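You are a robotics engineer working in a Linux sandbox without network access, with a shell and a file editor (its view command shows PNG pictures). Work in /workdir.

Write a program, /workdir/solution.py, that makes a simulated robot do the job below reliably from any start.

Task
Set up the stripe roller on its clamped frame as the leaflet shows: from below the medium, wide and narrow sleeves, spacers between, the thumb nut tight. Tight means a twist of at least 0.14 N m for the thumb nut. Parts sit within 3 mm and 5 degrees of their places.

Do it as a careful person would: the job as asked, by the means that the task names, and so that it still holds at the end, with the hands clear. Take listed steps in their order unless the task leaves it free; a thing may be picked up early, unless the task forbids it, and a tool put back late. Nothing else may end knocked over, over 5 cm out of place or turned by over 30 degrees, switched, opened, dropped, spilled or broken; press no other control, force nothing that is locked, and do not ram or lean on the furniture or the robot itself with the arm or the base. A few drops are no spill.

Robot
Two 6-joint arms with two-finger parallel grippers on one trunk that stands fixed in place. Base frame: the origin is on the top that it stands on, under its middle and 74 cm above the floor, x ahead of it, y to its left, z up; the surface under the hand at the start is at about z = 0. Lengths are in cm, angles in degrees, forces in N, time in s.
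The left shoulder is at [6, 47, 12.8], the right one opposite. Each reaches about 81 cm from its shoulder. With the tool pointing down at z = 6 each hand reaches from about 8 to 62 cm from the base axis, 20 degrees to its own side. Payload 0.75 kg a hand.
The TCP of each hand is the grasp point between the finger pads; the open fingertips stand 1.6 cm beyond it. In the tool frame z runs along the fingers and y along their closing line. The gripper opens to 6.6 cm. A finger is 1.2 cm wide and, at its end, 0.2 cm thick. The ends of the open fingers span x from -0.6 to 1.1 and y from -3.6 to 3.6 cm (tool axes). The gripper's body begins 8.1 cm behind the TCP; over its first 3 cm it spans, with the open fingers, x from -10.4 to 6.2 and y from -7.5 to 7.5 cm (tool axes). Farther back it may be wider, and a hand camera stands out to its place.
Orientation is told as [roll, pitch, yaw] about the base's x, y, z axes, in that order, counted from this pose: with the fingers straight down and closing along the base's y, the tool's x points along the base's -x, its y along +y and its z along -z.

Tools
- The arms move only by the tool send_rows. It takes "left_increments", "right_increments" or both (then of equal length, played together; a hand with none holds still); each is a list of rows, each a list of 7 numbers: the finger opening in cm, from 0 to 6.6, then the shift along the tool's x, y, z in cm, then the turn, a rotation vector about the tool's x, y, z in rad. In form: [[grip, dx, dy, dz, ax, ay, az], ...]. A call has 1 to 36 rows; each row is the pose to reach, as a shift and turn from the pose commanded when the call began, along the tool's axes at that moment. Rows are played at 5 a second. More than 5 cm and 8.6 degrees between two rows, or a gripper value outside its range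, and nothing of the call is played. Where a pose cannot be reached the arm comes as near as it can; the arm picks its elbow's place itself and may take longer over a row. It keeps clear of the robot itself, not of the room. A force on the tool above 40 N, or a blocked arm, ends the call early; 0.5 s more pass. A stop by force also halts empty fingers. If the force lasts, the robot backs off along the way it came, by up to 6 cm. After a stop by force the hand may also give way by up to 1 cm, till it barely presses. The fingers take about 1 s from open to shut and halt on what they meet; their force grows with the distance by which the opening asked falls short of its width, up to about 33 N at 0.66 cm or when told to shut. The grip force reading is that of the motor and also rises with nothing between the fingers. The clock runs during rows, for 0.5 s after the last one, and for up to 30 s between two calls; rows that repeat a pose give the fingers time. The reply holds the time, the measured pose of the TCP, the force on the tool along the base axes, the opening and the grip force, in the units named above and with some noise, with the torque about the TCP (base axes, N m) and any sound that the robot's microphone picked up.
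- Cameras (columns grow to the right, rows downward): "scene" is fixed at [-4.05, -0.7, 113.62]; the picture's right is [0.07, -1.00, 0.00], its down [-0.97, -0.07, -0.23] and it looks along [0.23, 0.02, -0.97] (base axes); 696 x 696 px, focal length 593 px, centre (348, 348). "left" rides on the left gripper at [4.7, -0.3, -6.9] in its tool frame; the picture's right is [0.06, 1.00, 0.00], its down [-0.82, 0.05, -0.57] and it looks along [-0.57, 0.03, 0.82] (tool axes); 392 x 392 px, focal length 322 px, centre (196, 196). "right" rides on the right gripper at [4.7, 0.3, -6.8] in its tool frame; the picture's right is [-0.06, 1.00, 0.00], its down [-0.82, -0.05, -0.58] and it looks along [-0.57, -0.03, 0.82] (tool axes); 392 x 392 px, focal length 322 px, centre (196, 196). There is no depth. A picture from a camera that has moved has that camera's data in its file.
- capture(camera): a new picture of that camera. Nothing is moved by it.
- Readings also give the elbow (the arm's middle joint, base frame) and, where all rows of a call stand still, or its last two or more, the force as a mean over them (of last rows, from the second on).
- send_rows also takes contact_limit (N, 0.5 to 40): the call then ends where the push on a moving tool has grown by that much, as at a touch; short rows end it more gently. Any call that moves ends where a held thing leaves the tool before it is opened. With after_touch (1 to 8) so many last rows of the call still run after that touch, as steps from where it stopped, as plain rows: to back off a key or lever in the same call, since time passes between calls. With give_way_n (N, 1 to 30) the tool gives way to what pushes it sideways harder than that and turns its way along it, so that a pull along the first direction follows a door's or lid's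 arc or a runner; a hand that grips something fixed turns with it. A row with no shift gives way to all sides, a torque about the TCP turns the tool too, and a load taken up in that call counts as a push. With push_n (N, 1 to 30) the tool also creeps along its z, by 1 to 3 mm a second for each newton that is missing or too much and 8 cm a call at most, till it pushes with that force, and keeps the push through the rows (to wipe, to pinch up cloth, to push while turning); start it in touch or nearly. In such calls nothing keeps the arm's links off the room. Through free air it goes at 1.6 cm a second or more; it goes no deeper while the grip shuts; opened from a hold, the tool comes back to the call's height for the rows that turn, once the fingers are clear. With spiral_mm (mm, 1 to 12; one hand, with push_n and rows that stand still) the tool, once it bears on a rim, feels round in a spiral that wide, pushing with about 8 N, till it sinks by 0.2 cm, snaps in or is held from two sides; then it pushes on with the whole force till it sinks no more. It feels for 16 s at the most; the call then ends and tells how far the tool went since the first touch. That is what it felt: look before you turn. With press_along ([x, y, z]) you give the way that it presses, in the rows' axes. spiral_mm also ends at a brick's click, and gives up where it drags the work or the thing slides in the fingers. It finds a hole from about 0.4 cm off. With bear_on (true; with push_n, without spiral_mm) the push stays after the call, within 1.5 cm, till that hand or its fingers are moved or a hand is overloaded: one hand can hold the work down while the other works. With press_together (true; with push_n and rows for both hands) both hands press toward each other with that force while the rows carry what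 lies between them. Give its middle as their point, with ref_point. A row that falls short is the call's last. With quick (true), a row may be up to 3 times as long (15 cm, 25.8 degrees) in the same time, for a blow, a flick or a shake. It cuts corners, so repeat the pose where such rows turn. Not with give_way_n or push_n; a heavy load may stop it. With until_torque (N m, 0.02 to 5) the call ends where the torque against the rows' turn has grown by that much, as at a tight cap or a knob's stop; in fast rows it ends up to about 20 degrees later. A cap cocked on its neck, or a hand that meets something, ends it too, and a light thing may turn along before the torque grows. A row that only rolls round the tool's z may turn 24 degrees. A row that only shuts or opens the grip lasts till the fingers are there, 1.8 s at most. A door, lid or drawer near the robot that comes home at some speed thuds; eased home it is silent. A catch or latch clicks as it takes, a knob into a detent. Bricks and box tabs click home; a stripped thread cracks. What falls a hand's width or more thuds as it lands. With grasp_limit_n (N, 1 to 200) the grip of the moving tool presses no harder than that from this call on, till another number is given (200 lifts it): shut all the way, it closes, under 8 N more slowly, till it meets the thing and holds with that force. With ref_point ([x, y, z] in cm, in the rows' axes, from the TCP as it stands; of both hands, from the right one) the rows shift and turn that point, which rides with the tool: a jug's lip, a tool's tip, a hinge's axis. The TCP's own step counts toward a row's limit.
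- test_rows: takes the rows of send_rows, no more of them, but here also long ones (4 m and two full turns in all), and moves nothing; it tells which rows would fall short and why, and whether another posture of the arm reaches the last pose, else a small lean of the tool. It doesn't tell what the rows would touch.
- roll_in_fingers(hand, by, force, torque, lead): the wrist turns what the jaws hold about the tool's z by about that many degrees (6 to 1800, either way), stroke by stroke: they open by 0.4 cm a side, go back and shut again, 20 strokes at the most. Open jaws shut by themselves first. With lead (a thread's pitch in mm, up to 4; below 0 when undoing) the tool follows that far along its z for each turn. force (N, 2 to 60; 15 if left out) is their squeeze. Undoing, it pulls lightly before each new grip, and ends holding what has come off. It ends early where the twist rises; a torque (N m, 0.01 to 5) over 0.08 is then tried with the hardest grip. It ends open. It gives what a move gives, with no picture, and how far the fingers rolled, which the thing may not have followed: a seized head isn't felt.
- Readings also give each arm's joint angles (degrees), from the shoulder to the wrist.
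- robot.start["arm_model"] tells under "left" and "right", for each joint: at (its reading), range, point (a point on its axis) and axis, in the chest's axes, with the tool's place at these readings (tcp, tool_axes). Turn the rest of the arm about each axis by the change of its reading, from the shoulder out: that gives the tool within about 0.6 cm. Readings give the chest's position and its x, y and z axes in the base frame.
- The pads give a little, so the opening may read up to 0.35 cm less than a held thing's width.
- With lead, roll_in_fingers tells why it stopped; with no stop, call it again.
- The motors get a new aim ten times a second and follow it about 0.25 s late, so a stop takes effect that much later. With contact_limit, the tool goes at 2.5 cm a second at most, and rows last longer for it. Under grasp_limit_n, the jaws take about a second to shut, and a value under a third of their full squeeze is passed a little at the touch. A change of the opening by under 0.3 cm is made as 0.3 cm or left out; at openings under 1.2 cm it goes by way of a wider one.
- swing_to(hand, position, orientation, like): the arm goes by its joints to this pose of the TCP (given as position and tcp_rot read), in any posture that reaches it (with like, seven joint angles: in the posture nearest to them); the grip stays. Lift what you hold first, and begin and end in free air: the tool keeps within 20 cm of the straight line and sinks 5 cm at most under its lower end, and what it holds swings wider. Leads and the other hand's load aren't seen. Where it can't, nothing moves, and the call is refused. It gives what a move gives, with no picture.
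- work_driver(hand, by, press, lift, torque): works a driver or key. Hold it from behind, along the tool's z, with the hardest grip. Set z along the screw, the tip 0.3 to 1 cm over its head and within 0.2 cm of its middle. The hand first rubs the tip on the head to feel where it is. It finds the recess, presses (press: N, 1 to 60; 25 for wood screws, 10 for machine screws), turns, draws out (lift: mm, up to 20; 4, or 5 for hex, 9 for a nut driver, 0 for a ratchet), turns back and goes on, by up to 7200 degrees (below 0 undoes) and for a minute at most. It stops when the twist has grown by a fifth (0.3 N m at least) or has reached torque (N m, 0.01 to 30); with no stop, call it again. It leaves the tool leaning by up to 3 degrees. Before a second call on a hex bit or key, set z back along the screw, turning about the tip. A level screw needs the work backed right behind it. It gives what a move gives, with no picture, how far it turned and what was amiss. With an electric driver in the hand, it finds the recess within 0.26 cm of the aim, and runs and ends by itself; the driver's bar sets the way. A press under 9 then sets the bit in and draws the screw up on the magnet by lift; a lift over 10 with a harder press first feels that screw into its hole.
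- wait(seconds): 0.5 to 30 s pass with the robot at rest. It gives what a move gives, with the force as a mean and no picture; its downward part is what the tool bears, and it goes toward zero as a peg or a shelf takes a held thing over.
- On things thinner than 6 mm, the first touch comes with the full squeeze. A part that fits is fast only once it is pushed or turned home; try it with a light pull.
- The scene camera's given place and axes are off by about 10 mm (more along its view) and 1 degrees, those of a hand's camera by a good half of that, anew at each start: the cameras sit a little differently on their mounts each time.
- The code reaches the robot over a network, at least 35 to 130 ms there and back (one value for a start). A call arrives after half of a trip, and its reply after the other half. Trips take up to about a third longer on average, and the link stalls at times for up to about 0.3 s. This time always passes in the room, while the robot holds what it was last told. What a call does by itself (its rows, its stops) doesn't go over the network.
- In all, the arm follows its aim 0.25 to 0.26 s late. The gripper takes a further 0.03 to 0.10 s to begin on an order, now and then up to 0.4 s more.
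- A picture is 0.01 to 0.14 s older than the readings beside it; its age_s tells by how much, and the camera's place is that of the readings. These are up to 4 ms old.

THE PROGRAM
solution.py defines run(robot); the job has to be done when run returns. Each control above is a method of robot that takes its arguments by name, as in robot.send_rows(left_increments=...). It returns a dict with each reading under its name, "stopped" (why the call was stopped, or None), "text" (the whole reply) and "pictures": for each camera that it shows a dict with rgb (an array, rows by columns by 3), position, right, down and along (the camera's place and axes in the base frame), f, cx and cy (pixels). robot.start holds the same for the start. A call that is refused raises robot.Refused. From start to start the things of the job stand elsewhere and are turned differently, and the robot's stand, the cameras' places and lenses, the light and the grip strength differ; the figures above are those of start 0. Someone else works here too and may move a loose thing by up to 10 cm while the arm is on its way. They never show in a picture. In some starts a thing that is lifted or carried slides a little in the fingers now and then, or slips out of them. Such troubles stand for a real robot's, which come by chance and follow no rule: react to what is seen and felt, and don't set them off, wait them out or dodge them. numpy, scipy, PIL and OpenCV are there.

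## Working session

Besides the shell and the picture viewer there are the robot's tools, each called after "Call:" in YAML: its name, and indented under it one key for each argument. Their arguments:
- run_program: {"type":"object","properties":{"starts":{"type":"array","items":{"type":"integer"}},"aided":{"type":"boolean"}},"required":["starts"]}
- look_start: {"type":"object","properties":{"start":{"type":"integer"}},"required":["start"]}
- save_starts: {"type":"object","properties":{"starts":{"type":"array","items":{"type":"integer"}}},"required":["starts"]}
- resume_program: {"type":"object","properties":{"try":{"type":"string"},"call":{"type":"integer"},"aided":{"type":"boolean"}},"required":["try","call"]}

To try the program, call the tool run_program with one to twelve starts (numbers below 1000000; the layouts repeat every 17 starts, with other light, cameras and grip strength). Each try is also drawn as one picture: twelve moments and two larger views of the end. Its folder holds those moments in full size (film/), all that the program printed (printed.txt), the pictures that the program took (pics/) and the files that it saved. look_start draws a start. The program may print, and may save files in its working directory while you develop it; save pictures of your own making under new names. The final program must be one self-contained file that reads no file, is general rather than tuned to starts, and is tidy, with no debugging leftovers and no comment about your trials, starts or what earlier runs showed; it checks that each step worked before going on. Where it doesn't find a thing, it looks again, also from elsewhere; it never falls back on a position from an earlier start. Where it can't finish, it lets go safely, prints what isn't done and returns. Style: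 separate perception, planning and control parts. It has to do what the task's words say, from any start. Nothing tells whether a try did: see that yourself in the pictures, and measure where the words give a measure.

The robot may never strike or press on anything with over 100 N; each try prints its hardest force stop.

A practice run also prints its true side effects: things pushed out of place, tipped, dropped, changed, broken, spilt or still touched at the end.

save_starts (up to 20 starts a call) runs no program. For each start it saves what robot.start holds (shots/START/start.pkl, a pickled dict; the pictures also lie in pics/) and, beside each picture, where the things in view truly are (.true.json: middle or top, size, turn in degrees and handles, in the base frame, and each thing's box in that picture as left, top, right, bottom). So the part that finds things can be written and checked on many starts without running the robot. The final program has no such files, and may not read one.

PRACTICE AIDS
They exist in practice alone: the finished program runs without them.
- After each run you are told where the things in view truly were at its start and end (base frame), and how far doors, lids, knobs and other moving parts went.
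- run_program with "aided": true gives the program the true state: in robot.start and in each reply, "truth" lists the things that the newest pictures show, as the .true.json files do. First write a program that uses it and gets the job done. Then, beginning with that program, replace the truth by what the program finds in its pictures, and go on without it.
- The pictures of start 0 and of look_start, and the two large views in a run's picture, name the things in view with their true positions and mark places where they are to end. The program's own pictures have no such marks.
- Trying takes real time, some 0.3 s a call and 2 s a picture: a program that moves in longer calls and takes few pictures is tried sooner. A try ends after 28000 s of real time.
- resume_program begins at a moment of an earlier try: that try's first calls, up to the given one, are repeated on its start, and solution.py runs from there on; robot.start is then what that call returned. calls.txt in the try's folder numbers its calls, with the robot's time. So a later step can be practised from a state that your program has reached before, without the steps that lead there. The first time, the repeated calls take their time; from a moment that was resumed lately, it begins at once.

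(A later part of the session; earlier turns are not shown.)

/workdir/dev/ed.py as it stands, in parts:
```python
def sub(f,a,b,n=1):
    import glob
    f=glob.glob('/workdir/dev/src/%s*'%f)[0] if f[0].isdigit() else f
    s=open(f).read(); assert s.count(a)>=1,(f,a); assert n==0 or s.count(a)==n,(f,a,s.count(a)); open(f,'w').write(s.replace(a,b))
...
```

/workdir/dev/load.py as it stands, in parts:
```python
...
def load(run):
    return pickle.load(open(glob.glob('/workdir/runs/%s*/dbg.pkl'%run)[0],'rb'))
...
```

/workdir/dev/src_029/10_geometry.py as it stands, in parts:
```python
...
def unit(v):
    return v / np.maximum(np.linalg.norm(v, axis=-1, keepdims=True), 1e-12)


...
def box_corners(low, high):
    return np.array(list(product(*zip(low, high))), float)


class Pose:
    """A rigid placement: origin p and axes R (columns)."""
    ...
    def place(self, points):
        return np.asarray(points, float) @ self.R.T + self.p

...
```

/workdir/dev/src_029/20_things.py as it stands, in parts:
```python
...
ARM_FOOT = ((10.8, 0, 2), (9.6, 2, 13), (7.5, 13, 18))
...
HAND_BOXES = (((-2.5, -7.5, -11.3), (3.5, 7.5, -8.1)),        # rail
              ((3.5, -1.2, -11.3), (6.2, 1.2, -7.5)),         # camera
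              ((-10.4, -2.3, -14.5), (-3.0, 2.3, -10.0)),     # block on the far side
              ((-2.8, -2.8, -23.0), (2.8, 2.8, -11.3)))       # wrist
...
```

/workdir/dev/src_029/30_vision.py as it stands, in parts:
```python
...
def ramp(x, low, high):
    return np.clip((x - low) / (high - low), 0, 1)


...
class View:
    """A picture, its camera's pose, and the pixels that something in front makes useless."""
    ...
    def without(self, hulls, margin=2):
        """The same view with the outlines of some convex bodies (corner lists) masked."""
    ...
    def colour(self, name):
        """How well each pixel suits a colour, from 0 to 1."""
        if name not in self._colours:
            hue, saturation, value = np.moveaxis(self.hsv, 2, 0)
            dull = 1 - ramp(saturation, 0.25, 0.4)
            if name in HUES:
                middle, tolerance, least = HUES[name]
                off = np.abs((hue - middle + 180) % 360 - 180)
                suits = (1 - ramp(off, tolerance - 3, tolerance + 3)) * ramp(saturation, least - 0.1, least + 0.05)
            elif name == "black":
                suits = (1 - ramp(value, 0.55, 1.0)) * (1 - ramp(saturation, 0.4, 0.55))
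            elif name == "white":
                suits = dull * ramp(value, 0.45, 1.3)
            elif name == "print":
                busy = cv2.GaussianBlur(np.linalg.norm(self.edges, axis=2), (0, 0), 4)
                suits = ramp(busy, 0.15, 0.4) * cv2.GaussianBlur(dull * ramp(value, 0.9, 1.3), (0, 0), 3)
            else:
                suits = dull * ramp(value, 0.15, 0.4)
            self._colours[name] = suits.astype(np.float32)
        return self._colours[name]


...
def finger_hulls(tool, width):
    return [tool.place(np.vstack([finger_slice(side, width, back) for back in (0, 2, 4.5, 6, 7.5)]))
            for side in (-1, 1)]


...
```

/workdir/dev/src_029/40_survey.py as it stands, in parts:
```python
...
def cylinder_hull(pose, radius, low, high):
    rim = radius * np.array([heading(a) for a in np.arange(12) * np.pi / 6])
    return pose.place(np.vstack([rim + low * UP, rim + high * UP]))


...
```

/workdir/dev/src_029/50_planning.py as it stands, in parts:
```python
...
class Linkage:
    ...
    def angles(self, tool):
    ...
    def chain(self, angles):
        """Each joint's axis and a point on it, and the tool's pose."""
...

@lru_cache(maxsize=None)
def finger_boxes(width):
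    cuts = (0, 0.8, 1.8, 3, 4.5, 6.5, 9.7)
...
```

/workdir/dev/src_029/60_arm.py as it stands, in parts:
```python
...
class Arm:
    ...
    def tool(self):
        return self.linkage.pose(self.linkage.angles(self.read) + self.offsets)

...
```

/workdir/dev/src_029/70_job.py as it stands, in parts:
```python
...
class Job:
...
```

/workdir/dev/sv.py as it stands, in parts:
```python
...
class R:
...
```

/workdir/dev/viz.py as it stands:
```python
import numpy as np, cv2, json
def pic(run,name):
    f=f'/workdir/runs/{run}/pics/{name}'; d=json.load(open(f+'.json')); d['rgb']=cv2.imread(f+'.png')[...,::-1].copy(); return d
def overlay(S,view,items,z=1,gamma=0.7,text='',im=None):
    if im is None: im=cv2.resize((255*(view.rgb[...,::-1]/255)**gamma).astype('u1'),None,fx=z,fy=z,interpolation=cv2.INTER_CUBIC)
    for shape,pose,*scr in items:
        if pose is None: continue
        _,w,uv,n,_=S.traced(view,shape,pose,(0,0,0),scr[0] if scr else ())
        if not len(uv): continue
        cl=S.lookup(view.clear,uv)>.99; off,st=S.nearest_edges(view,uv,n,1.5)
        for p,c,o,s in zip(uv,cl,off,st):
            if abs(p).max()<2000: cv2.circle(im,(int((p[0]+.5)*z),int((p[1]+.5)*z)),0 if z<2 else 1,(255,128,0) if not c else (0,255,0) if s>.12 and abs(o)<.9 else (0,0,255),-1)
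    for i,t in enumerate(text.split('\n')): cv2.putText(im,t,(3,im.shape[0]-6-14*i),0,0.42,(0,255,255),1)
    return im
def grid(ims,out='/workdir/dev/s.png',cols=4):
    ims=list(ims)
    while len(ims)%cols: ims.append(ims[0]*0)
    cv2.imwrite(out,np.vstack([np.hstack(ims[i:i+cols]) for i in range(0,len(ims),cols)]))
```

```bash
cd /workdir/dev; cat src/60_*; cat sv.py; cat st.py; cat sw.py; cat load.py; cat ed.py
```

```text
# ======================================================================== control: the arms

JOINT_ERRORS = np.array([0.3, 0.5, 0.5, 1.5, 1.2, 3.5]) * DEG    # how far the readings may be off
FRICTION = np.array([0.32, 0.62, 0.6, 0, 0, 0]) * DEG            # how far a moving joint trails its aim
MOST_SAG = np.array([0.8, 2.2, 2.4, 4.5, 2.0, 3.5]) * DEG        # and how far its load may draw it off
PRESSING = 9.0                                                   # N; more is not friction alone


class Link:
    """The line to the robot; it keeps the last readings."""

    def __init__(self, robot):
        self.robot, self.readings = robot, robot.start

    def call(self, name, **arguments):
        try:
            self.readings = getattr(self.robot, name)(**arguments)
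        except self.robot.Refused as refusal:
            raise Trouble(f"the robot refused {name}: {refusal}") from refusal
        return self.readings

    def picture(self, camera):
        return self.robot.capture(camera=camera)["pictures"][camera]


class Arm:
    """One arm with its hand and camera.

    Poses are true ones, as far as the camera has shown how the joints' readings are off.
    """

    def __init__(self, link, side):
        start = link.readings
        self.link, self.side = link, side
        self.linkage = Linkage(start["arm_model"][side], np.array(start["chest position"]))
        self.mount = self.read.inverse() @ camera_pose(start["pictures"][side])
        self.mount_support = 0.5
        self.aim, self.grip = self.read, OPEN
        self.sag = np.zeros(6)
        self.offsets, self.doubt = np.zeros(6), np.diag(JOINT_ERRORS ** 2)
        self.learned_at = self.linkage.angles(self.read)
        self.load = None      # (part, its pose in the tool's frame)
        self.frame = None     # the roller's frame as this arm's camera saw it last

    def reading(self, name):
        return np.array(self.link.readings[f"{self.side}_{name}"])

    @property
    def read(self):
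        turned = Rotation.from_euler("xyz", self.reading("tcp_rot"), degrees=True).as_matrix()
        return Pose(self.reading("position"), turned @ FINGERS_DOWN)

    @property
    def tool(self):
        return self.linkage.pose(self.linkage.angles(self.read) + self.offsets)

    @property
    def width(self):
        return float(self.reading("grip_width"))

    @property
    def twist(self):
        """The torque, in N m, against a clockwise turn of the wrist."""
        return float(-self.reading("ft_torque") @ self.read.axis)

    @property
    def spin_angle(self):
        return self.linkage.angles(self.aim)[5]

    @property
    def behind(self):
        return self.linkage.angles(self.aim) - self.linkage.angles(self.read)

    @property
    def trail(self):
        """The share of friction in how far each joint is behind its aim."""
        return np.clip(self.behind - self.sag, -FRICTION, FRICTION)

    @property
    def held(self):
        return self.tool @ self.load[1]

    @property
    def point(self):
        """The working point in the tool's frame: the foot of what it holds, or the fingertips."""
        return self.load[1].p if self.load else FINGERTIP

    @property
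    def azimuth(self):
        x, y, _ = self.tool.R[:, 1]
        return np.arctan2(-x, y)

    def holding(self, place, azimuth):
        """The tool's pose that holds its part upright at a place."""
        held = self.held
        spin = about_z(azimuth - self.azimuth) @ turn_onto(held.axis, UP)
        return self.tool.turned(spin, held.p).shifted(place - held.p)

    # ---- moving

    def play(self, rows, aim, **options):
        """Play rows that end at an aim. Tells why the hand did not get there, if it did not."""
        reply = self.link.call("send_rows", **{f"{self.side}_increments": rows}, **options)
        self.aim = self.read if reply["stopped"] else aim
        if not reply["stopped"] and "out of reach" in reply["text"]:
            self.aim = self.linkage.pose(self.linkage.angles(self.read) + self.sag + self.trail)
            if np.linalg.norm(self.aim.p - aim.p) > 1:
                return "the pose is out of reach"
        return reply["stopped"]

    def send(self, aims, **options):
        steps = [self.aim.inverse() @ aim for aim in aims]
        rows = [[float(v) for v in (self.grip, *step.p, *turn_vector(step.R))] for step in steps]
        return self.play(rows, aims[-1], **options)

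    def follow(self, way, free=True):
        """Move along poses, leading each joint by its friction and its sag, which a move through free air shows."""
        for first in range(0, len(way), 34):
            angles, trail = self.linkage.angles(self.read), self.trail
            aims, last = [], angles
            for tool in way[first:first + 34]:
                goal = self.linkage.angles(tool) - self.offsets
                trail = np.where(np.abs(goal - last) > 0.03 * DEG, np.sign(goal - last) * FRICTION, trail)
                aims.append(self.linkage.pose(goal + self.sag + trail))
                last = goal
            aims = [step for a, b in zip([self.aim] + aims, aims) for step in line(a, b, 4.5, 8 * DEG)]
            for part in range(0, len(aims), 36):
                stopped = self.send(aims[part:part + 36])
                if stopped:
                    return stopped
            if free and np.linalg.norm(self.reading("force")) < PRESSING:
                moved = np.abs(self.linkage.angles(self.read) - angles) > 1.5 * DEG
                self.sag = np.clip(self.behind - np.where(moved, trail, self.trail), -MOST_SAG, MOST_SAG)
        return None

    def move(self, way, free=True):
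        stopped = self.follow(way, free)
        if stopped:
            raise Trouble(f"the {self.side} arm was stopped: {stopped}")

    def miss(self, goal):
        return self.tool.place(self.point) - goal.place(self.point)

    def settle(self, goal, sideways, vertical, tries=6):
        """Go straight to a pose and work off what is left at the working point, within two tolerances.

        Small misses are left to the wrist, whose joints do not stick. Gives the goal as the hand then stands.
        """
        for count in range(tries):
            miss, lever = self.miss(goal), self.tool.R @ (self.point + self.linkage.hand * UP)
            shift = np.array([-miss[0], -miss[1], miss[:2] @ lever[:2] / min(lever[2], -5.0)])
            if np.linalg.norm(turn_vector(goal.R @ self.tool.R.T)) > (2 if count else 1) * DEG:
                self.move(line(self.tool, goal, 1.0))
            elif np.hypot(*miss[:2]) < sideways and abs(miss[2]) < vertical:
                break
            elif np.linalg.norm(shift) < 0.4 and abs(miss[2] + shift[2]) < vertical:
                wrist = self.aim.place(-self.linkage.hand * UP)
                self.send([self.aim.turned(turn_onto(unit(lever), unit(lever + shift)), wrist)])
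            else:
                self.move(line(self.tool, self.tool.shifted(-miss), 1.0))
            if self.reading("force")[2] > PRESSING:
                break
        return self.tool.shifted(-self.miss(goal))

    def lower(self, top, depth, step):
        """Go straight down from a pose, step by step, and tell whether nothing was in the way."""
        count = int(np.ceil(depth / step))
        for k in range(count):
            goal = top.shifted(-(k + 1) / count * depth * UP)
            self.move(line(self.tool, goal, 0.7), free=k == 0 and step < 0.35)
            if self.miss(goal)[2] > 0.45 + 0.1 * step:
                return False
        return True

    def relax(self):
        """Take back the lead on the big joints, so that they stay where they are."""
        self.send([self.linkage.pose(self.linkage.angles(self.aim) - np.where(FRICTION > 0, self.behind - self.sag, 0))])

    def spin(self, to, step=23 * DEG, **options):
        """Turn the last joint alone to an angle. Tells why it did not get there, if it did not."""
        by = to - self.spin_angle
        turns = np.linspace(0, by, int(abs(by) / step) + 2)[1:]
        rows = [[self.grip, 0.0, 0.0, 0.0, 0.0, 0.0, float(angle)] for angle in turns]
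        return self.play(rows, self.aim @ Pose(R=about_z(by)), **options)

    def set_grip(self, opening, **options):
        self.grip = opening
        self.send([self.aim] * 2, **options)

    def grips(self, part):
        return self.grip == 0 and abs(self.width - part.grip_width + 0.1) < 0.45

    # ---- seeing

    def look(self):
        view = View(self.link.picture(self.side), self.tool @ self.mount)
        return view.without(finger_hulls(self.tool, self.width))

    def find_mount(self):
        """Correct the camera's place on the hand by where it sees the fingers, and tell whether it does."""
        view = View(self.link.picture(self.side), self.tool @ self.mount)
        guess = Guess(self.tool, 0.7, 0.4 * DEG, 0.4 * DEG, self.mount.p)
        fit = fit_shape(view, fingers_shape(self.width), guess, count=30, budget=150000)
        if fit and fit.support > self.mount_support:
            self.mount, self.mount_support = fit.pose.inverse() @ view.pose, fit.support
        return self.mount_support > 0.83

    def learn(self, fit, height, facing=None):
        """Learn the joints' offsets from a thing that stands upright with its pivot at a known height.

        A pose for `facing` tells how it is turned. Gives the thing's pose as it then appears.
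        """
        angles, before = self.linkage.angles(self.read), self.tool
        moved = min(1.0, np.linalg.norm(angles - self.learned_at) / (40 * DEG))
        self.doubt, self.learned_at = self.doubt + np.diag(moved * (0.15 * JOINT_ERRORS + 0.05 * DEG) ** 2), angles
        axes, points, _ = self.linkage.chain(angles + self.offsets)
        effect = np.vstack([np.cross(axes, fit.pivot - points)[:, 2], axes.T])
        miss = np.array([height - fit.pivot[2], *turn_vector((facing or upright(fit.pose)).R @ fit.pose.R.T)])
        noise = 4 * fit.covariance[2:, 2:] + np.diag([0.3, 0.5 * DEG, 0.5 * DEG, 1.2 * DEG if facing else 9]) ** 2
        weight = np.linalg.inv(effect @ self.doubt @ effect.T + noise)
        if miss @ weight @ miss < 30:
            gain = self.doubt @ effect.T @ weight
            self.offsets = self.offsets + gain @ miss
            self.doubt = self.doubt - gain @ effect @ self.doubt
        return self.tool @ before.inverse() @ fit.pose

    @property
    def tilt_doubt(self):
        """How far the true upright may be from the one that this arm reckons with."""
        axes = self.linkage.chain(self.linkage.angles(self.read))[0][:, :2]
        return float(np.sqrt(np.linalg.eigvalsh(axes.T @ self.doubt @ axes).max() + (1.0 * DEG) ** 2))


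import pickle,json,sys,time
from sol import *
import sol as S
np.set_printoptions(precision=1,suppress=True,linewidth=200)
class R:
    def __init__(s,st): s.start=st
    def capture(s,camera): return s.start
def truths(k):
    out={}
    for kk in range(k%17,97,17):
        for c in('scene','left','right'):
            T=json.load(open('/workdir/shots/%d/pics/000_%s.true.json'%(kk,c))); T=T['things'] if isinstance(T,dict) else T
            for t in T: out.setdefault(t['name'],t)
    return out
if __name__=='__main__':
  for k in eval(sys.argv[1]):
    st=pickle.load(open('/workdir/shots/%d/start.pkl'%k,'rb')); job=Job(R(st)); T=truths(k); fits={}
    old=S.find_parts
    def fp(*a,**kw): r=old(*a,**kw); fits.update(r); return r
    S.find_parts=fp; job.survey(); S.find_parts=old
    tr={p:np.array([t['centre'][:2] for n,t in T.items() if all(w in n for w in p.name.split())][0]) for p in LEAFLET_ORDER}
    err={p:job.room.loose[p].p[:2]-tr[p] for p in job.room.loose}; med=np.median(list(err.values()),0)
    bad=[('FALSE',p.name,job.room.loose[p].p[:2],tr[p],'s%.2f c%.2f v%.2f'%(fits[p].support,fits[p].colour,fits[p].seen)) for p in err if np.linalg.norm(err[p]-med)>2]+[('miss',p.name,tr[p]) for p in LEAFLET_ORDER if p not in err]
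    if not job.room.frame: bad.append('NOFRAME')
    if not job.room.leaflet: bad.append('NOLEAF')
    elif 'leaflet' in T:
        e=job.room.leaflet.place([LEAFLET_DEPTH/2,0,0])[:2]-np.array(T['leaflet']['centre'][:2])-med
        if np.linalg.norm(e)>3: bad.append(('LEAFOFF',e))
    if job.room.frame:
        e=job.room.frame.p[:2]-med; e=np.array([min(e[0]-np.array([25.5,30.5,35.5]),key=abs),min(e[1]-np.array([-2,-7]),key=abs)])
        if np.linalg.norm(e)>1.2 or abs(turn_vector(job.room.frame.R)[2])>6*DEG: bad.append(('FRAMEOFF',e))
    if bad: print(k,*[str(b).replace('array','') for b in bad])
    pickle.dump({p.name:(f.support,f.colour,f.seen,np.linalg.norm(err[p]-med)) for p,f in fits.items()},open('/tmp/sv%d.pkl'%k,'wb'))
import pickle,glob,numpy as np
A={}
for f in glob.glob('/tmp/sv*.pkl'):
    for n,v in pickle.load(open(f,'rb')).items(): A.setdefault(n,[]).append(v)
for n,v in A.items():
    v=np.array(v); g=v[v[:,3]<2]; print('%-15s'%n,len(g),'support',np.percentile(g[:,0],[0,3,10,50]).round(2),'colour',np.percentile(g[:,1],[0,3,10,50]).round(2),'err',np.percentile(g[:,3],[50,100]).round(1))
import sys,pickle,cv2,numpy as np
from sv import *
ims=[]
for k in eval(sys.argv[1]):
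    st=pickle.load(open('/workdir/shots/%d/start.pkl'%k,'rb')); job=Job(R(st)); job.survey(); q=st['pictures']['scene']; v=View(q)
    im=np.ascontiguousarray(np.asarray(q['rgb'])[:,:,::-1])
    if job.room.leaflet: cv2.polylines(im,[v.project(job.room.leaflet.place(leaflet_page())).astype(np.int32)],True,(0,0,255),2)
    for p,pose in job.room.loose.items(): cv2.putText(im,p.name[:3],tuple((v.project(pose.p)+[10,-10]).astype(int).tolist()),0,.6,(255,0,255),2)
    cv2.putText(im,'%d %s'%(k,np.round(q['position'])),(5,30),0,1,(0,0,255),2); ims.append(cv2.resize(im,(400,400),interpolation=cv2.INTER_AREA))
while len(ims)%4: ims.append(ims[0]*0)
cv2.imwrite('s.png',np.vstack([np.hstack(ims[i:i+4]) for i in range(0,len(ims),4)]))
import pickle,glob,numpy as np,cv2
import sol as S
def load(run):
    return pickle.load(open(glob.glob('/workdir/runs/%s*/dbg.pkl'%run)[0],'rb'))
def view_of(D,f):
    q=dict(D['raw'][f['key']]); q['rgb']=cv2.imdecode(q['rgb'],1)
    v=S.View(q,S.Pose(*f['cam'])); v.clear=np.unpackbits(f['clear'])[:v.clear.size].reshape(v.clear.shape).astype(np.float32); return v
def shape_of(d):
    s=S.Shape(); s.__dict__.update(d); return s
def screens_of(f): return [(shape_of(s),S.Pose(p,R)) for s,p,R in f['screens']]
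def guess_of(f):
    g=f['guess']; return S.Guess(S.Pose(g[0],g[1]),*g[2:])
def sub(f,a,b,n=1):
    import glob
    f=glob.glob('/workdir/dev/src/%s*'%f)[0] if f[0].isdigit() else f
    s=open(f).read(); assert s.count(a)>=1,(f,a); assert n==0 or s.count(a)==n,(f,a,s.count(a)); open(f,'w').write(s.replace(a,b))
def between(f,a,b,new):
    import glob
    f=glob.glob('/workdir/dev/src/%s*'%f)[0]; s=open(f).read(); i=s.index(a); j=s.index(b,i+1) if b else len(s); open(f,'w').write(s[:i]+new+s[j:])
```

```bash
cd /workdir/dev; nproc; free -g | head -2; cat dbg.py; cat build.py; python3 build.py; time python3 sv.py "range(0,12)"
```

```text
2
               total        used        free      shared  buff/cache   available
Mem:               3           0           3           0           0           3


# ---------------------------------------------------------------- development hooks
import sys as _sys, time as _time, pickle as _pickle, os as _os, traceback as _tb
_sys.path.insert(0, '/workdir/dev')
import viz as _viz
_log = open('log.txt', 'w'); _print = print; _brief = []
def print(*a, **k):
    _print(*a, file=_log, flush=True, **k)
    if str(a[0]).startswith(('Trying', 'Giving', 'Not done', 'Done', 'CRASH', 'END', '   SOUND', '>')): _print('[%d]' % _D['calls'], *(a if not a[0].startswith('CRASH') else (a[0], a[1][-160:])))
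np.set_printoptions(precision=2, suppress=True, linewidth=200)
class _S: traced = staticmethod(traced); lookup = staticmethod(lookup); nearest_edges = staticmethod(nearest_edges)
_D = dict(n=0, pic=0, truth=None, moves=[], ims={}, t0=_time.time(), fits=[], calls=0, raw={})
_os.makedirs('fit', exist_ok=True)
def _wrap(owner, name):
    def deco(f):
        old = owner[name] if isinstance(owner, dict) else getattr(owner, name)
        new = lambda *a, **k: f(old, *a, **k)
        owner.__setitem__(name, new) if isinstance(owner, dict) else setattr(owner, name, new)
    return deco
@_wrap(Link, 'picture')
def _(old, self, camera):
    rep = self.robot.capture(camera=camera); _D['calls'] += 1; _D['pic'] = _D['calls']; _D['cam'] = camera; _D['truth'] = rep.get('truth')
    q = rep['pictures'][camera]; _D['raw']['%03d_%s' % (_D['pic'], camera)] = dict(q, rgb=cv2.imencode('.png', np.asarray(q['rgb']))[1])
    return q
@_wrap(Link, 'call')
def _(old, self, name, **k):
    r = old(self, name, **k); _D['calls'] += 1; _D['truth'] = r.get('truth')
    if r.get('sound') or 'sound' in r['text'] or 'heard' in r['text']: print('   SOUND[%d]' % _D['calls'], [l for l in r['text'].split('\n') if 'sound' in l or 'heard' in l])
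    if r['stopped'] or name != 'send_rows' or 'push_n' in k or 'short' in r['text']: print('   [%d] %s stopped=%s | %s' % (_D['calls'], name, r['stopped'], [l[:200] for l in r['text'].split('\n') if 'short' in l]))
    return r
@_wrap(globals(), 'fit_shape')
def _(old, view, shape, guess, screens=(), **k):
    t = _time.time(); f = old(view, shape, guess, screens, **k)
    if view.rgb.shape[0] > 500 or k.get('budget', 99999) < 10001: return f
    who = _sys._getframe(2).f_code.co_name; key = '%03d_%s' % (_D['pic'], _D.get('cam'))
    txt = '%s %s' % (who, 'None' if not f else 's%.2f c%.2f v%.2f' % (f.support, f.colour, f.seen))
    print('     fit', key, txt, '' if not f else 'd %s tilt %s' % (f.pivot - guess.pose.place(guess.pivot), f.pose.axis[:2] / DEG), '%.1fs' % (_time.time() - t))
    n = _D['ims'].get(key, (None, 0)); im = _viz.overlay(_S, view, [(shape, f.pose if f else guess.pose, screens)], text='\n' * n[1] + key + ' ' + txt, im=n[0])
    _D['ims'] = {key: (im, n[1] + 1)}; cv2.imwrite('fit/%s.jpg' % key, im)
    _D['fits'].append(dict(key=key, f=view.f, who=who, cam=(view.pose.p, view.pose.R), clear=np.packbits(view.clear > .5), shape=shape.__dict__, screens=[(s.__dict__, p.p, p.R) for s, p in screens],
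                           guess=(guess.pose.p, guess.pose.R, guess.shift, guess.tilt, guess.spin, guess.pivot), fit=f and (f.pose.p, f.pose.R, f.support, f.colour)))
    return f
@_wrap(Arm, 'follow')
def _(old, self, way, *a, **k):
    L = self.linkage; rec = dict(side=self.side, n=len(way), prev=L.angles(way[-2]) - self.offsets if len(way) > 1 else L.angles(self.read), q0=L.angles(self.read), a0=L.angles(self.aim), t0=self.sag, goal=L.angles(way[-1]) - self.offsets, load=bool(self.load))
    r = old(self, way, *a, **k); rec.update(q1=L.angles(self.read), a1=L.angles(self.aim), t1=self.sag, stopped=r, call=_D['calls']); _D['moves'].append(rec)
    print('     mv[%d] %s n%d %s err %s %s lead %s F %s w %.2f' % (_D['calls'], self.side[0], len(way), _sys._getframe(3).f_code.co_name, self.miss(way[-1]), np.round(turn_vector(self.tool.R @ way[-1].R.T) / DEG, 1), self.aim.p - self.read.p, self.reading('force'), self.width))
    return r
@_wrap(Arm, 'settle')
def _(old, self, goal, *a, **k):
    c = _D['calls']; r = old(self, goal, *a, **k); print('     st[%d] %s calls %d miss %s askew %.1f bend %.0f' % (_D['calls'], self.side[0], _D['calls'] - c, self.miss(goal), np.linalg.norm(turn_vector(goal.R @ self.tool.R.T)) / DEG, self.linkage.angles(self.read)[2] / DEG)); return r
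@_wrap(Arm, 'learn')
def _(old, self, fit, height, *a):
    r = old(self, fit, height, *a); print('     learn', self.side, self.offsets / DEG, 'left tilt', r.axis[:2] / DEG, 'pos', r.p); return r
@_wrap(Arm, 'find_mount')
def _(old, self):
    m = self.mount; r = old(self); print('   mount', self.side, r, self.mount.p - m.p, turn_vector(self.mount.R @ m.R.T) / DEG); return r
@_wrap(Arm, 'set_grip')
def _(old, self, opening, **k):
    old(self, opening, **k); print('   grip[%d]' % _D['calls'], self.side, opening, '->', self.width, self.reading('finger_force'))
@_wrap(Arm, 'spin')
def _(old, self, to, *a, **k):
    r = old(self, to, *a, **k); print('   spin[%d] %.0f twist %.2f w %.2f' % (_D['calls'], self.spin_angle / DEG, self.twist, self.width), self.reading('force'), _truth('nut', 'yaw')); return r
for _n in ('find_stray', 'find_on_rod'):
    @_wrap(globals(), _n)
    def _(old, view, part, *a):
        t = _time.time(); f = old(view, part, *a); key = '%03d_%s' % (_D['pic'], _D.get('cam'))
        txt = '%s %s' % (old.__name__, 'None' if not f else 's%.2f c%.2f v%.2f' % (f.support, f.colour, f.seen))
        print('     fit', key, txt, '' if not f else (f.pose.p, f.pose.axis), '%.1fs' % (_time.time() - t), _truth(part.name))
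        _D.setdefault('strays', []).append(dict(key=key, who=old.__name__, part=part.name, cam=(view.pose.p, view.pose.R), clear=np.packbits(view.clear > .5), truth=_D['truth'], frame=a[-1] and (a[-1].p, a[-1].R)))
        cv2.imwrite('fit/%s.jpg' % key, _viz.overlay(_S, view, [(part_shape(part), f.pose, ())] if f else [], text=key + ' ' + txt))
        return f
for _n in ('plan_part', 'plan_relay'):
    @_wrap(globals(), _n)
    def _(old, *a, **k):
        r = old(*a, **k); print('PLAN', a[2].name, r); return r
@_wrap(Job, 'sight_on_rod')
def _(old, self, arm, part):
    r = old(self, arm, part); print('SEAT', part.name, r and r.p - self.room.frame.p - part.seat * UP, _truth(part.name)); return r
@_wrap(globals(), 'fused')
def _(old, offsets):
    r = old(offsets); sc = np.array([1, 1, 1, 1 / DEG, 1 / DEG])
    print('   OFFSET', r[0][:5] * sc, '%.2f' % r[1], '<-', *[o[:5] * sc for o, _ in offsets])
    return r
def _truth(name, what='tilt'):
    T = _D['truth'] or []; T = T['things'] if isinstance(T, dict) else T
    return [(t['centre'], t.get(what)) for t in T if all(w in t['name'] for w in name.split())]
@_wrap(Job, 'measure')
def _(old, self, arm, height, *a):
    r = old(self, arm, height, *a); print('   measured at', round(height, 2), 'truth', _truth(arm.load[0].name), 'grip', arm.load[1].place(arm.load[0].grip_height * UP), arm.load[1].axis / DEG); return r
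for _n in [n for n in ('survey', 'pick', 'put_on', 'get_ready', 'put_down', 'screw_on', 'clear_hand', 'search_rod', 'search_table', 'go_on_screwing') if hasattr(Job, n)]:
    def _mk(n):
        @_wrap(Job, n)
        def _(old, self, *a, **k):
            print('== %s call %d sim %.0f real %.0f' % (n, _D['calls'], self.link.readings['time_s'], _time.time() - _D['t0']))
            r = old(self, *a, **k)
            if n.startswith('search'): print('>' + n, a[0].name, r and (r.p, np.round(r.axis, 2)), 'truth', _truth(a[0].name))
            if n == 'survey': print('   room', self.room.frame and self.room.frame.p, {p.name.split()[0]: q.p[:2].round(1).tolist() for p, q in self.room.loose.items()})
            return r
    _mk(_n)
class _P(_pickle.Pickler):
    def persistent_id(self, o):
        if isinstance(o, Part): return ('part', o.name)
        if isinstance(o, Link): return ('link', 0)
        if isinstance(o, type) and o.__name__ in globals() and globals()[o.__name__] is o and o.__module__ == Job.__module__: return ('cls', o.__name__)
def _U(f, link):
    class U(_pickle.Unpickler):
        def persistent_load(self, k): return link if k[0] == 'link' else globals()[k[1]] if k[0] == 'cls' else [p for p in LEAFLET_ORDER if p.name == k[1]][0]
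    return U(f).load()
def _save(job):
    _os.makedirs('state', exist_ok=True)
    _P(open('state/%03d.pkl' % _D['calls'], 'wb')).dump(job.__dict__)
for _n in [n for n in ('survey', 'put_on', 'screw_on') if hasattr(Job, n)]:
    @_wrap(Job, _n)
    def _(old, self, *a, **k):
        _save(self); return old(self, *a, **k)
@_wrap(globals(), 'run')
def _(old, robot):
    if robot.start['time_s'] < 0.5: return old(robot)
    g = {}; exec(open('/workdir/dev/resume.py').read(), globals(), g)
    job = object.__new__(Job); job.__dict__.update(_U(open(g['STATE'], 'rb'), Link(robot))); _D['calls'] = int(g['STATE'][-7:-4])
    g['go'](job)
@_wrap(globals(), 'run')
def _(old, robot):
    try: old(robot)
    except Exception: print('CRASH', _tb.format_exc())
    finally:
        _pickle.dump(dict(strays=_D.get('strays'), moves=_D['moves'], fits=_D['fits'], raw=_D['raw']), open('dbg.pkl', 'wb')); print('END calls', _D['calls'], 'real %.0f' % (_time.time() - _D['t0']))
@_wrap(globals(), 'persist')
def _(old, step, *a):
    def st(*b):
        try: return step(*b)
        except Exception as e:
            if not isinstance(e, Trouble): print('CRASH caught', _tb.format_exc())
            raise
    return old(st, *a)
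import glob,sys
src=''.join(open(f).read() for f in sorted(glob.glob('/workdir/dev/src/*.py'))).rstrip()+'\n'
open('/workdir/dev/sol.py','w').write(src)
if len(sys.argv)>1:
    extra=''.join(open('/workdir/dev/'+f).read() for f in sys.argv[1:] if f!='final')
    open('/workdir/solution.py','w').write(src+extra)
2 ('miss', 'green spacer', ([ 39.3, -41.4]))
6 ('miss', 'narrow sleeve', ([29.1, 37.8])) ('LEAFOFF', ([ 6.6, 10. ]))
real	0m30.673s
user	0m31.469s
sys	0m0.928s
```

```bash
cd /workdir/dev; python3 sw.py "[6,13,18,19,28,32,35,36,40,57,59,60]"
```

```text
(no output)
```

View /workdir/dev/s.png

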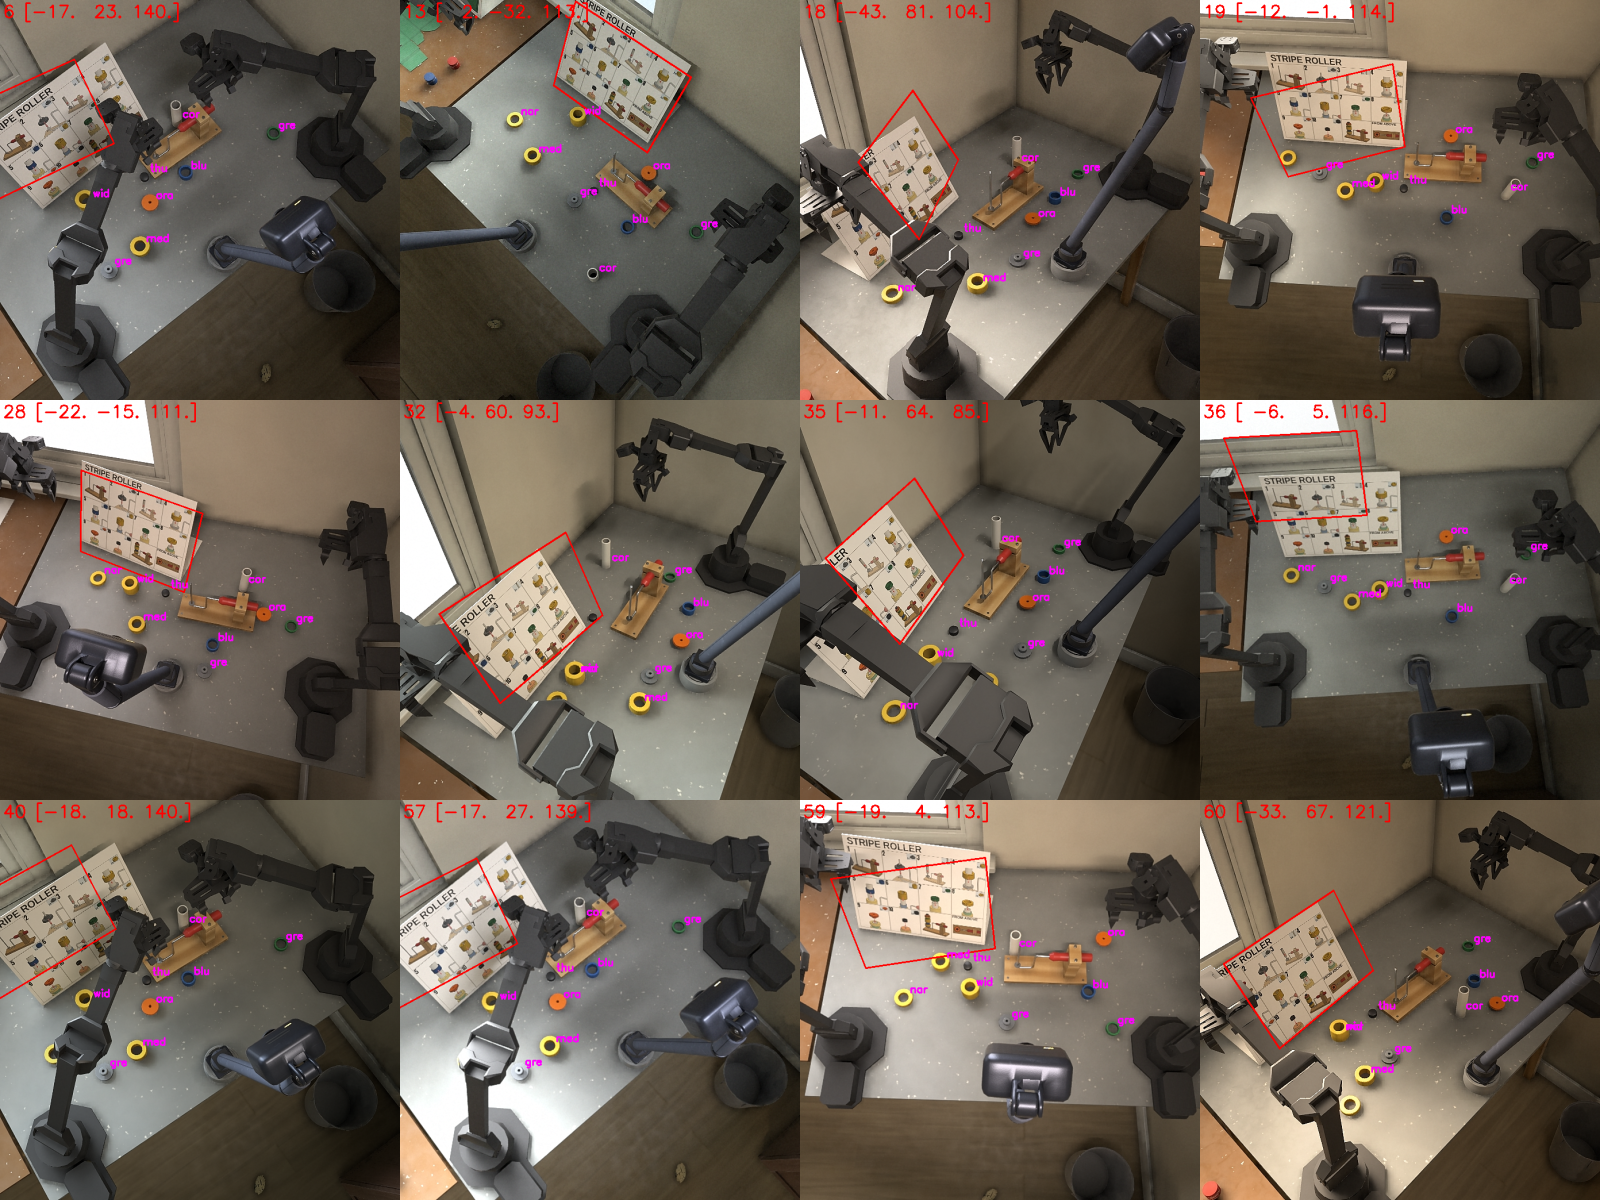

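```bash
cd /workdir/dev; cat > e.py <<'EOF'
from ed import *
sub('30','''                suits = (1 - ramp(off, tolerance - 3, tolerance + 3)) * ramp(saturation, least - 0.1, least + 0.05)
''','''                suits = (1 - ramp(off, tolerance - 3, tolerance + 3)) * ramp(saturation, least - 0.1, least + 0.05)
                if name == "yellow":    # in glare its red and green are cut off, and only the blue falls short
                    red_green = self.rgb[..., :2].min(2)
                    suits = np.maximum(suits, ramp(red_green, 230, 245) * ramp(red_green - self.rgb[..., 2], 20, 45))
''')
sub('30','''                busy = cv2.GaussianBlur(np.linalg.norm(self.edges, axis=2), (0, 0), 4)
                suits = ramp(busy, 0.15, 0.4) * cv2.GaussianBlur(dull * ramp(value, 0.9, 1.3), (0, 0), 3)
''','''                busy = cv2.GaussianBlur(np.linalg.norm(self.edges, axis=2), (0, 0), 5)
                straight = np.linalg.norm(cv2.GaussianBlur(self.edges, (0, 0), 5), axis=2)
                suits = ramp(busy - straight, 0.08, 0.25) * cv2.GaussianBlur(dull * ramp(value, 0.9, 1.3), (0, 0), 3)
''')
sub('50','''@lru_cache(maxsize=None)
def finger_boxes''','''def arm_hulls(linkage, tool, width):
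    """Corners of the convex pieces of an arm."""
    _, (shoulder, _, elbow, wrist, *_), _ = linkage.chain(linkage.angles(tool))
    ball = unit(np.vstack([box_corners([-1] * 3, [1] * 3), np.eye(3), -np.eye(3)]))
    links = [np.vstack([a + radius * ball, b + radius * ball])
             for a, b, radius in ((shoulder, elbow, 4.0), (elbow, elbow, 7.0), (elbow, wrist, 4.0), (wrist, wrist, 5.5))]
    return (links + [tool.place(box_corners(*box)) for box in HAND_BOXES] + finger_hulls(tool, width)
            + [cylinder_hull(Pose(shoulder * [1, 1, 0]), *size) for size in ARM_FOOT])


@lru_cache(maxsize=None)
def finger_boxes''')
EOF
python3 e.py; python3 build.py
cat > sw2.py <<'EOF'
import sys,pickle,cv2,numpy as np
from sv import *
ims=[]
for k in eval(sys.argv[1]):
    st=pickle.load(open('/workdir/shots/%d/start.pkl'%k,'rb')); job=Job(R(st)); q=st['pictures']['scene']; v=View(q)
    im=np.ascontiguousarray(np.asarray(q['rgb'])[:,:,::-1])
    v=v.without([h for a in job.arms.values() for h in arm_hulls(a.linkage,a.tool,a.width)])
    im=np.clip(im*1.4,0,255); im[...,2]=np.where(v.clear>0,im[...,2],im[...,2]*.5+127); im[...,0]=np.maximum(im[...,0],v.colour('print')*255);im[...,1]*=1-v.colour('print'); im=im.astype(np.uint8)
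    cv2.putText(im,'%d %s'%(k,np.round(q['position'])),(5,30),0,1,(0,0,255),2); ims.append(cv2.resize(im,(500,500),interpolation=cv2.INTER_AREA))
while len(ims)%3: ims.append(ims[0]*0)
cv2.imwrite('s.png',np.vstack([np.hstack(ims[i:i+3]) for i in range(0,len(ims),3)]))
EOF
python3 sw2.py "[6,18,36,35,59,57]"
```

```text
(no output)
```

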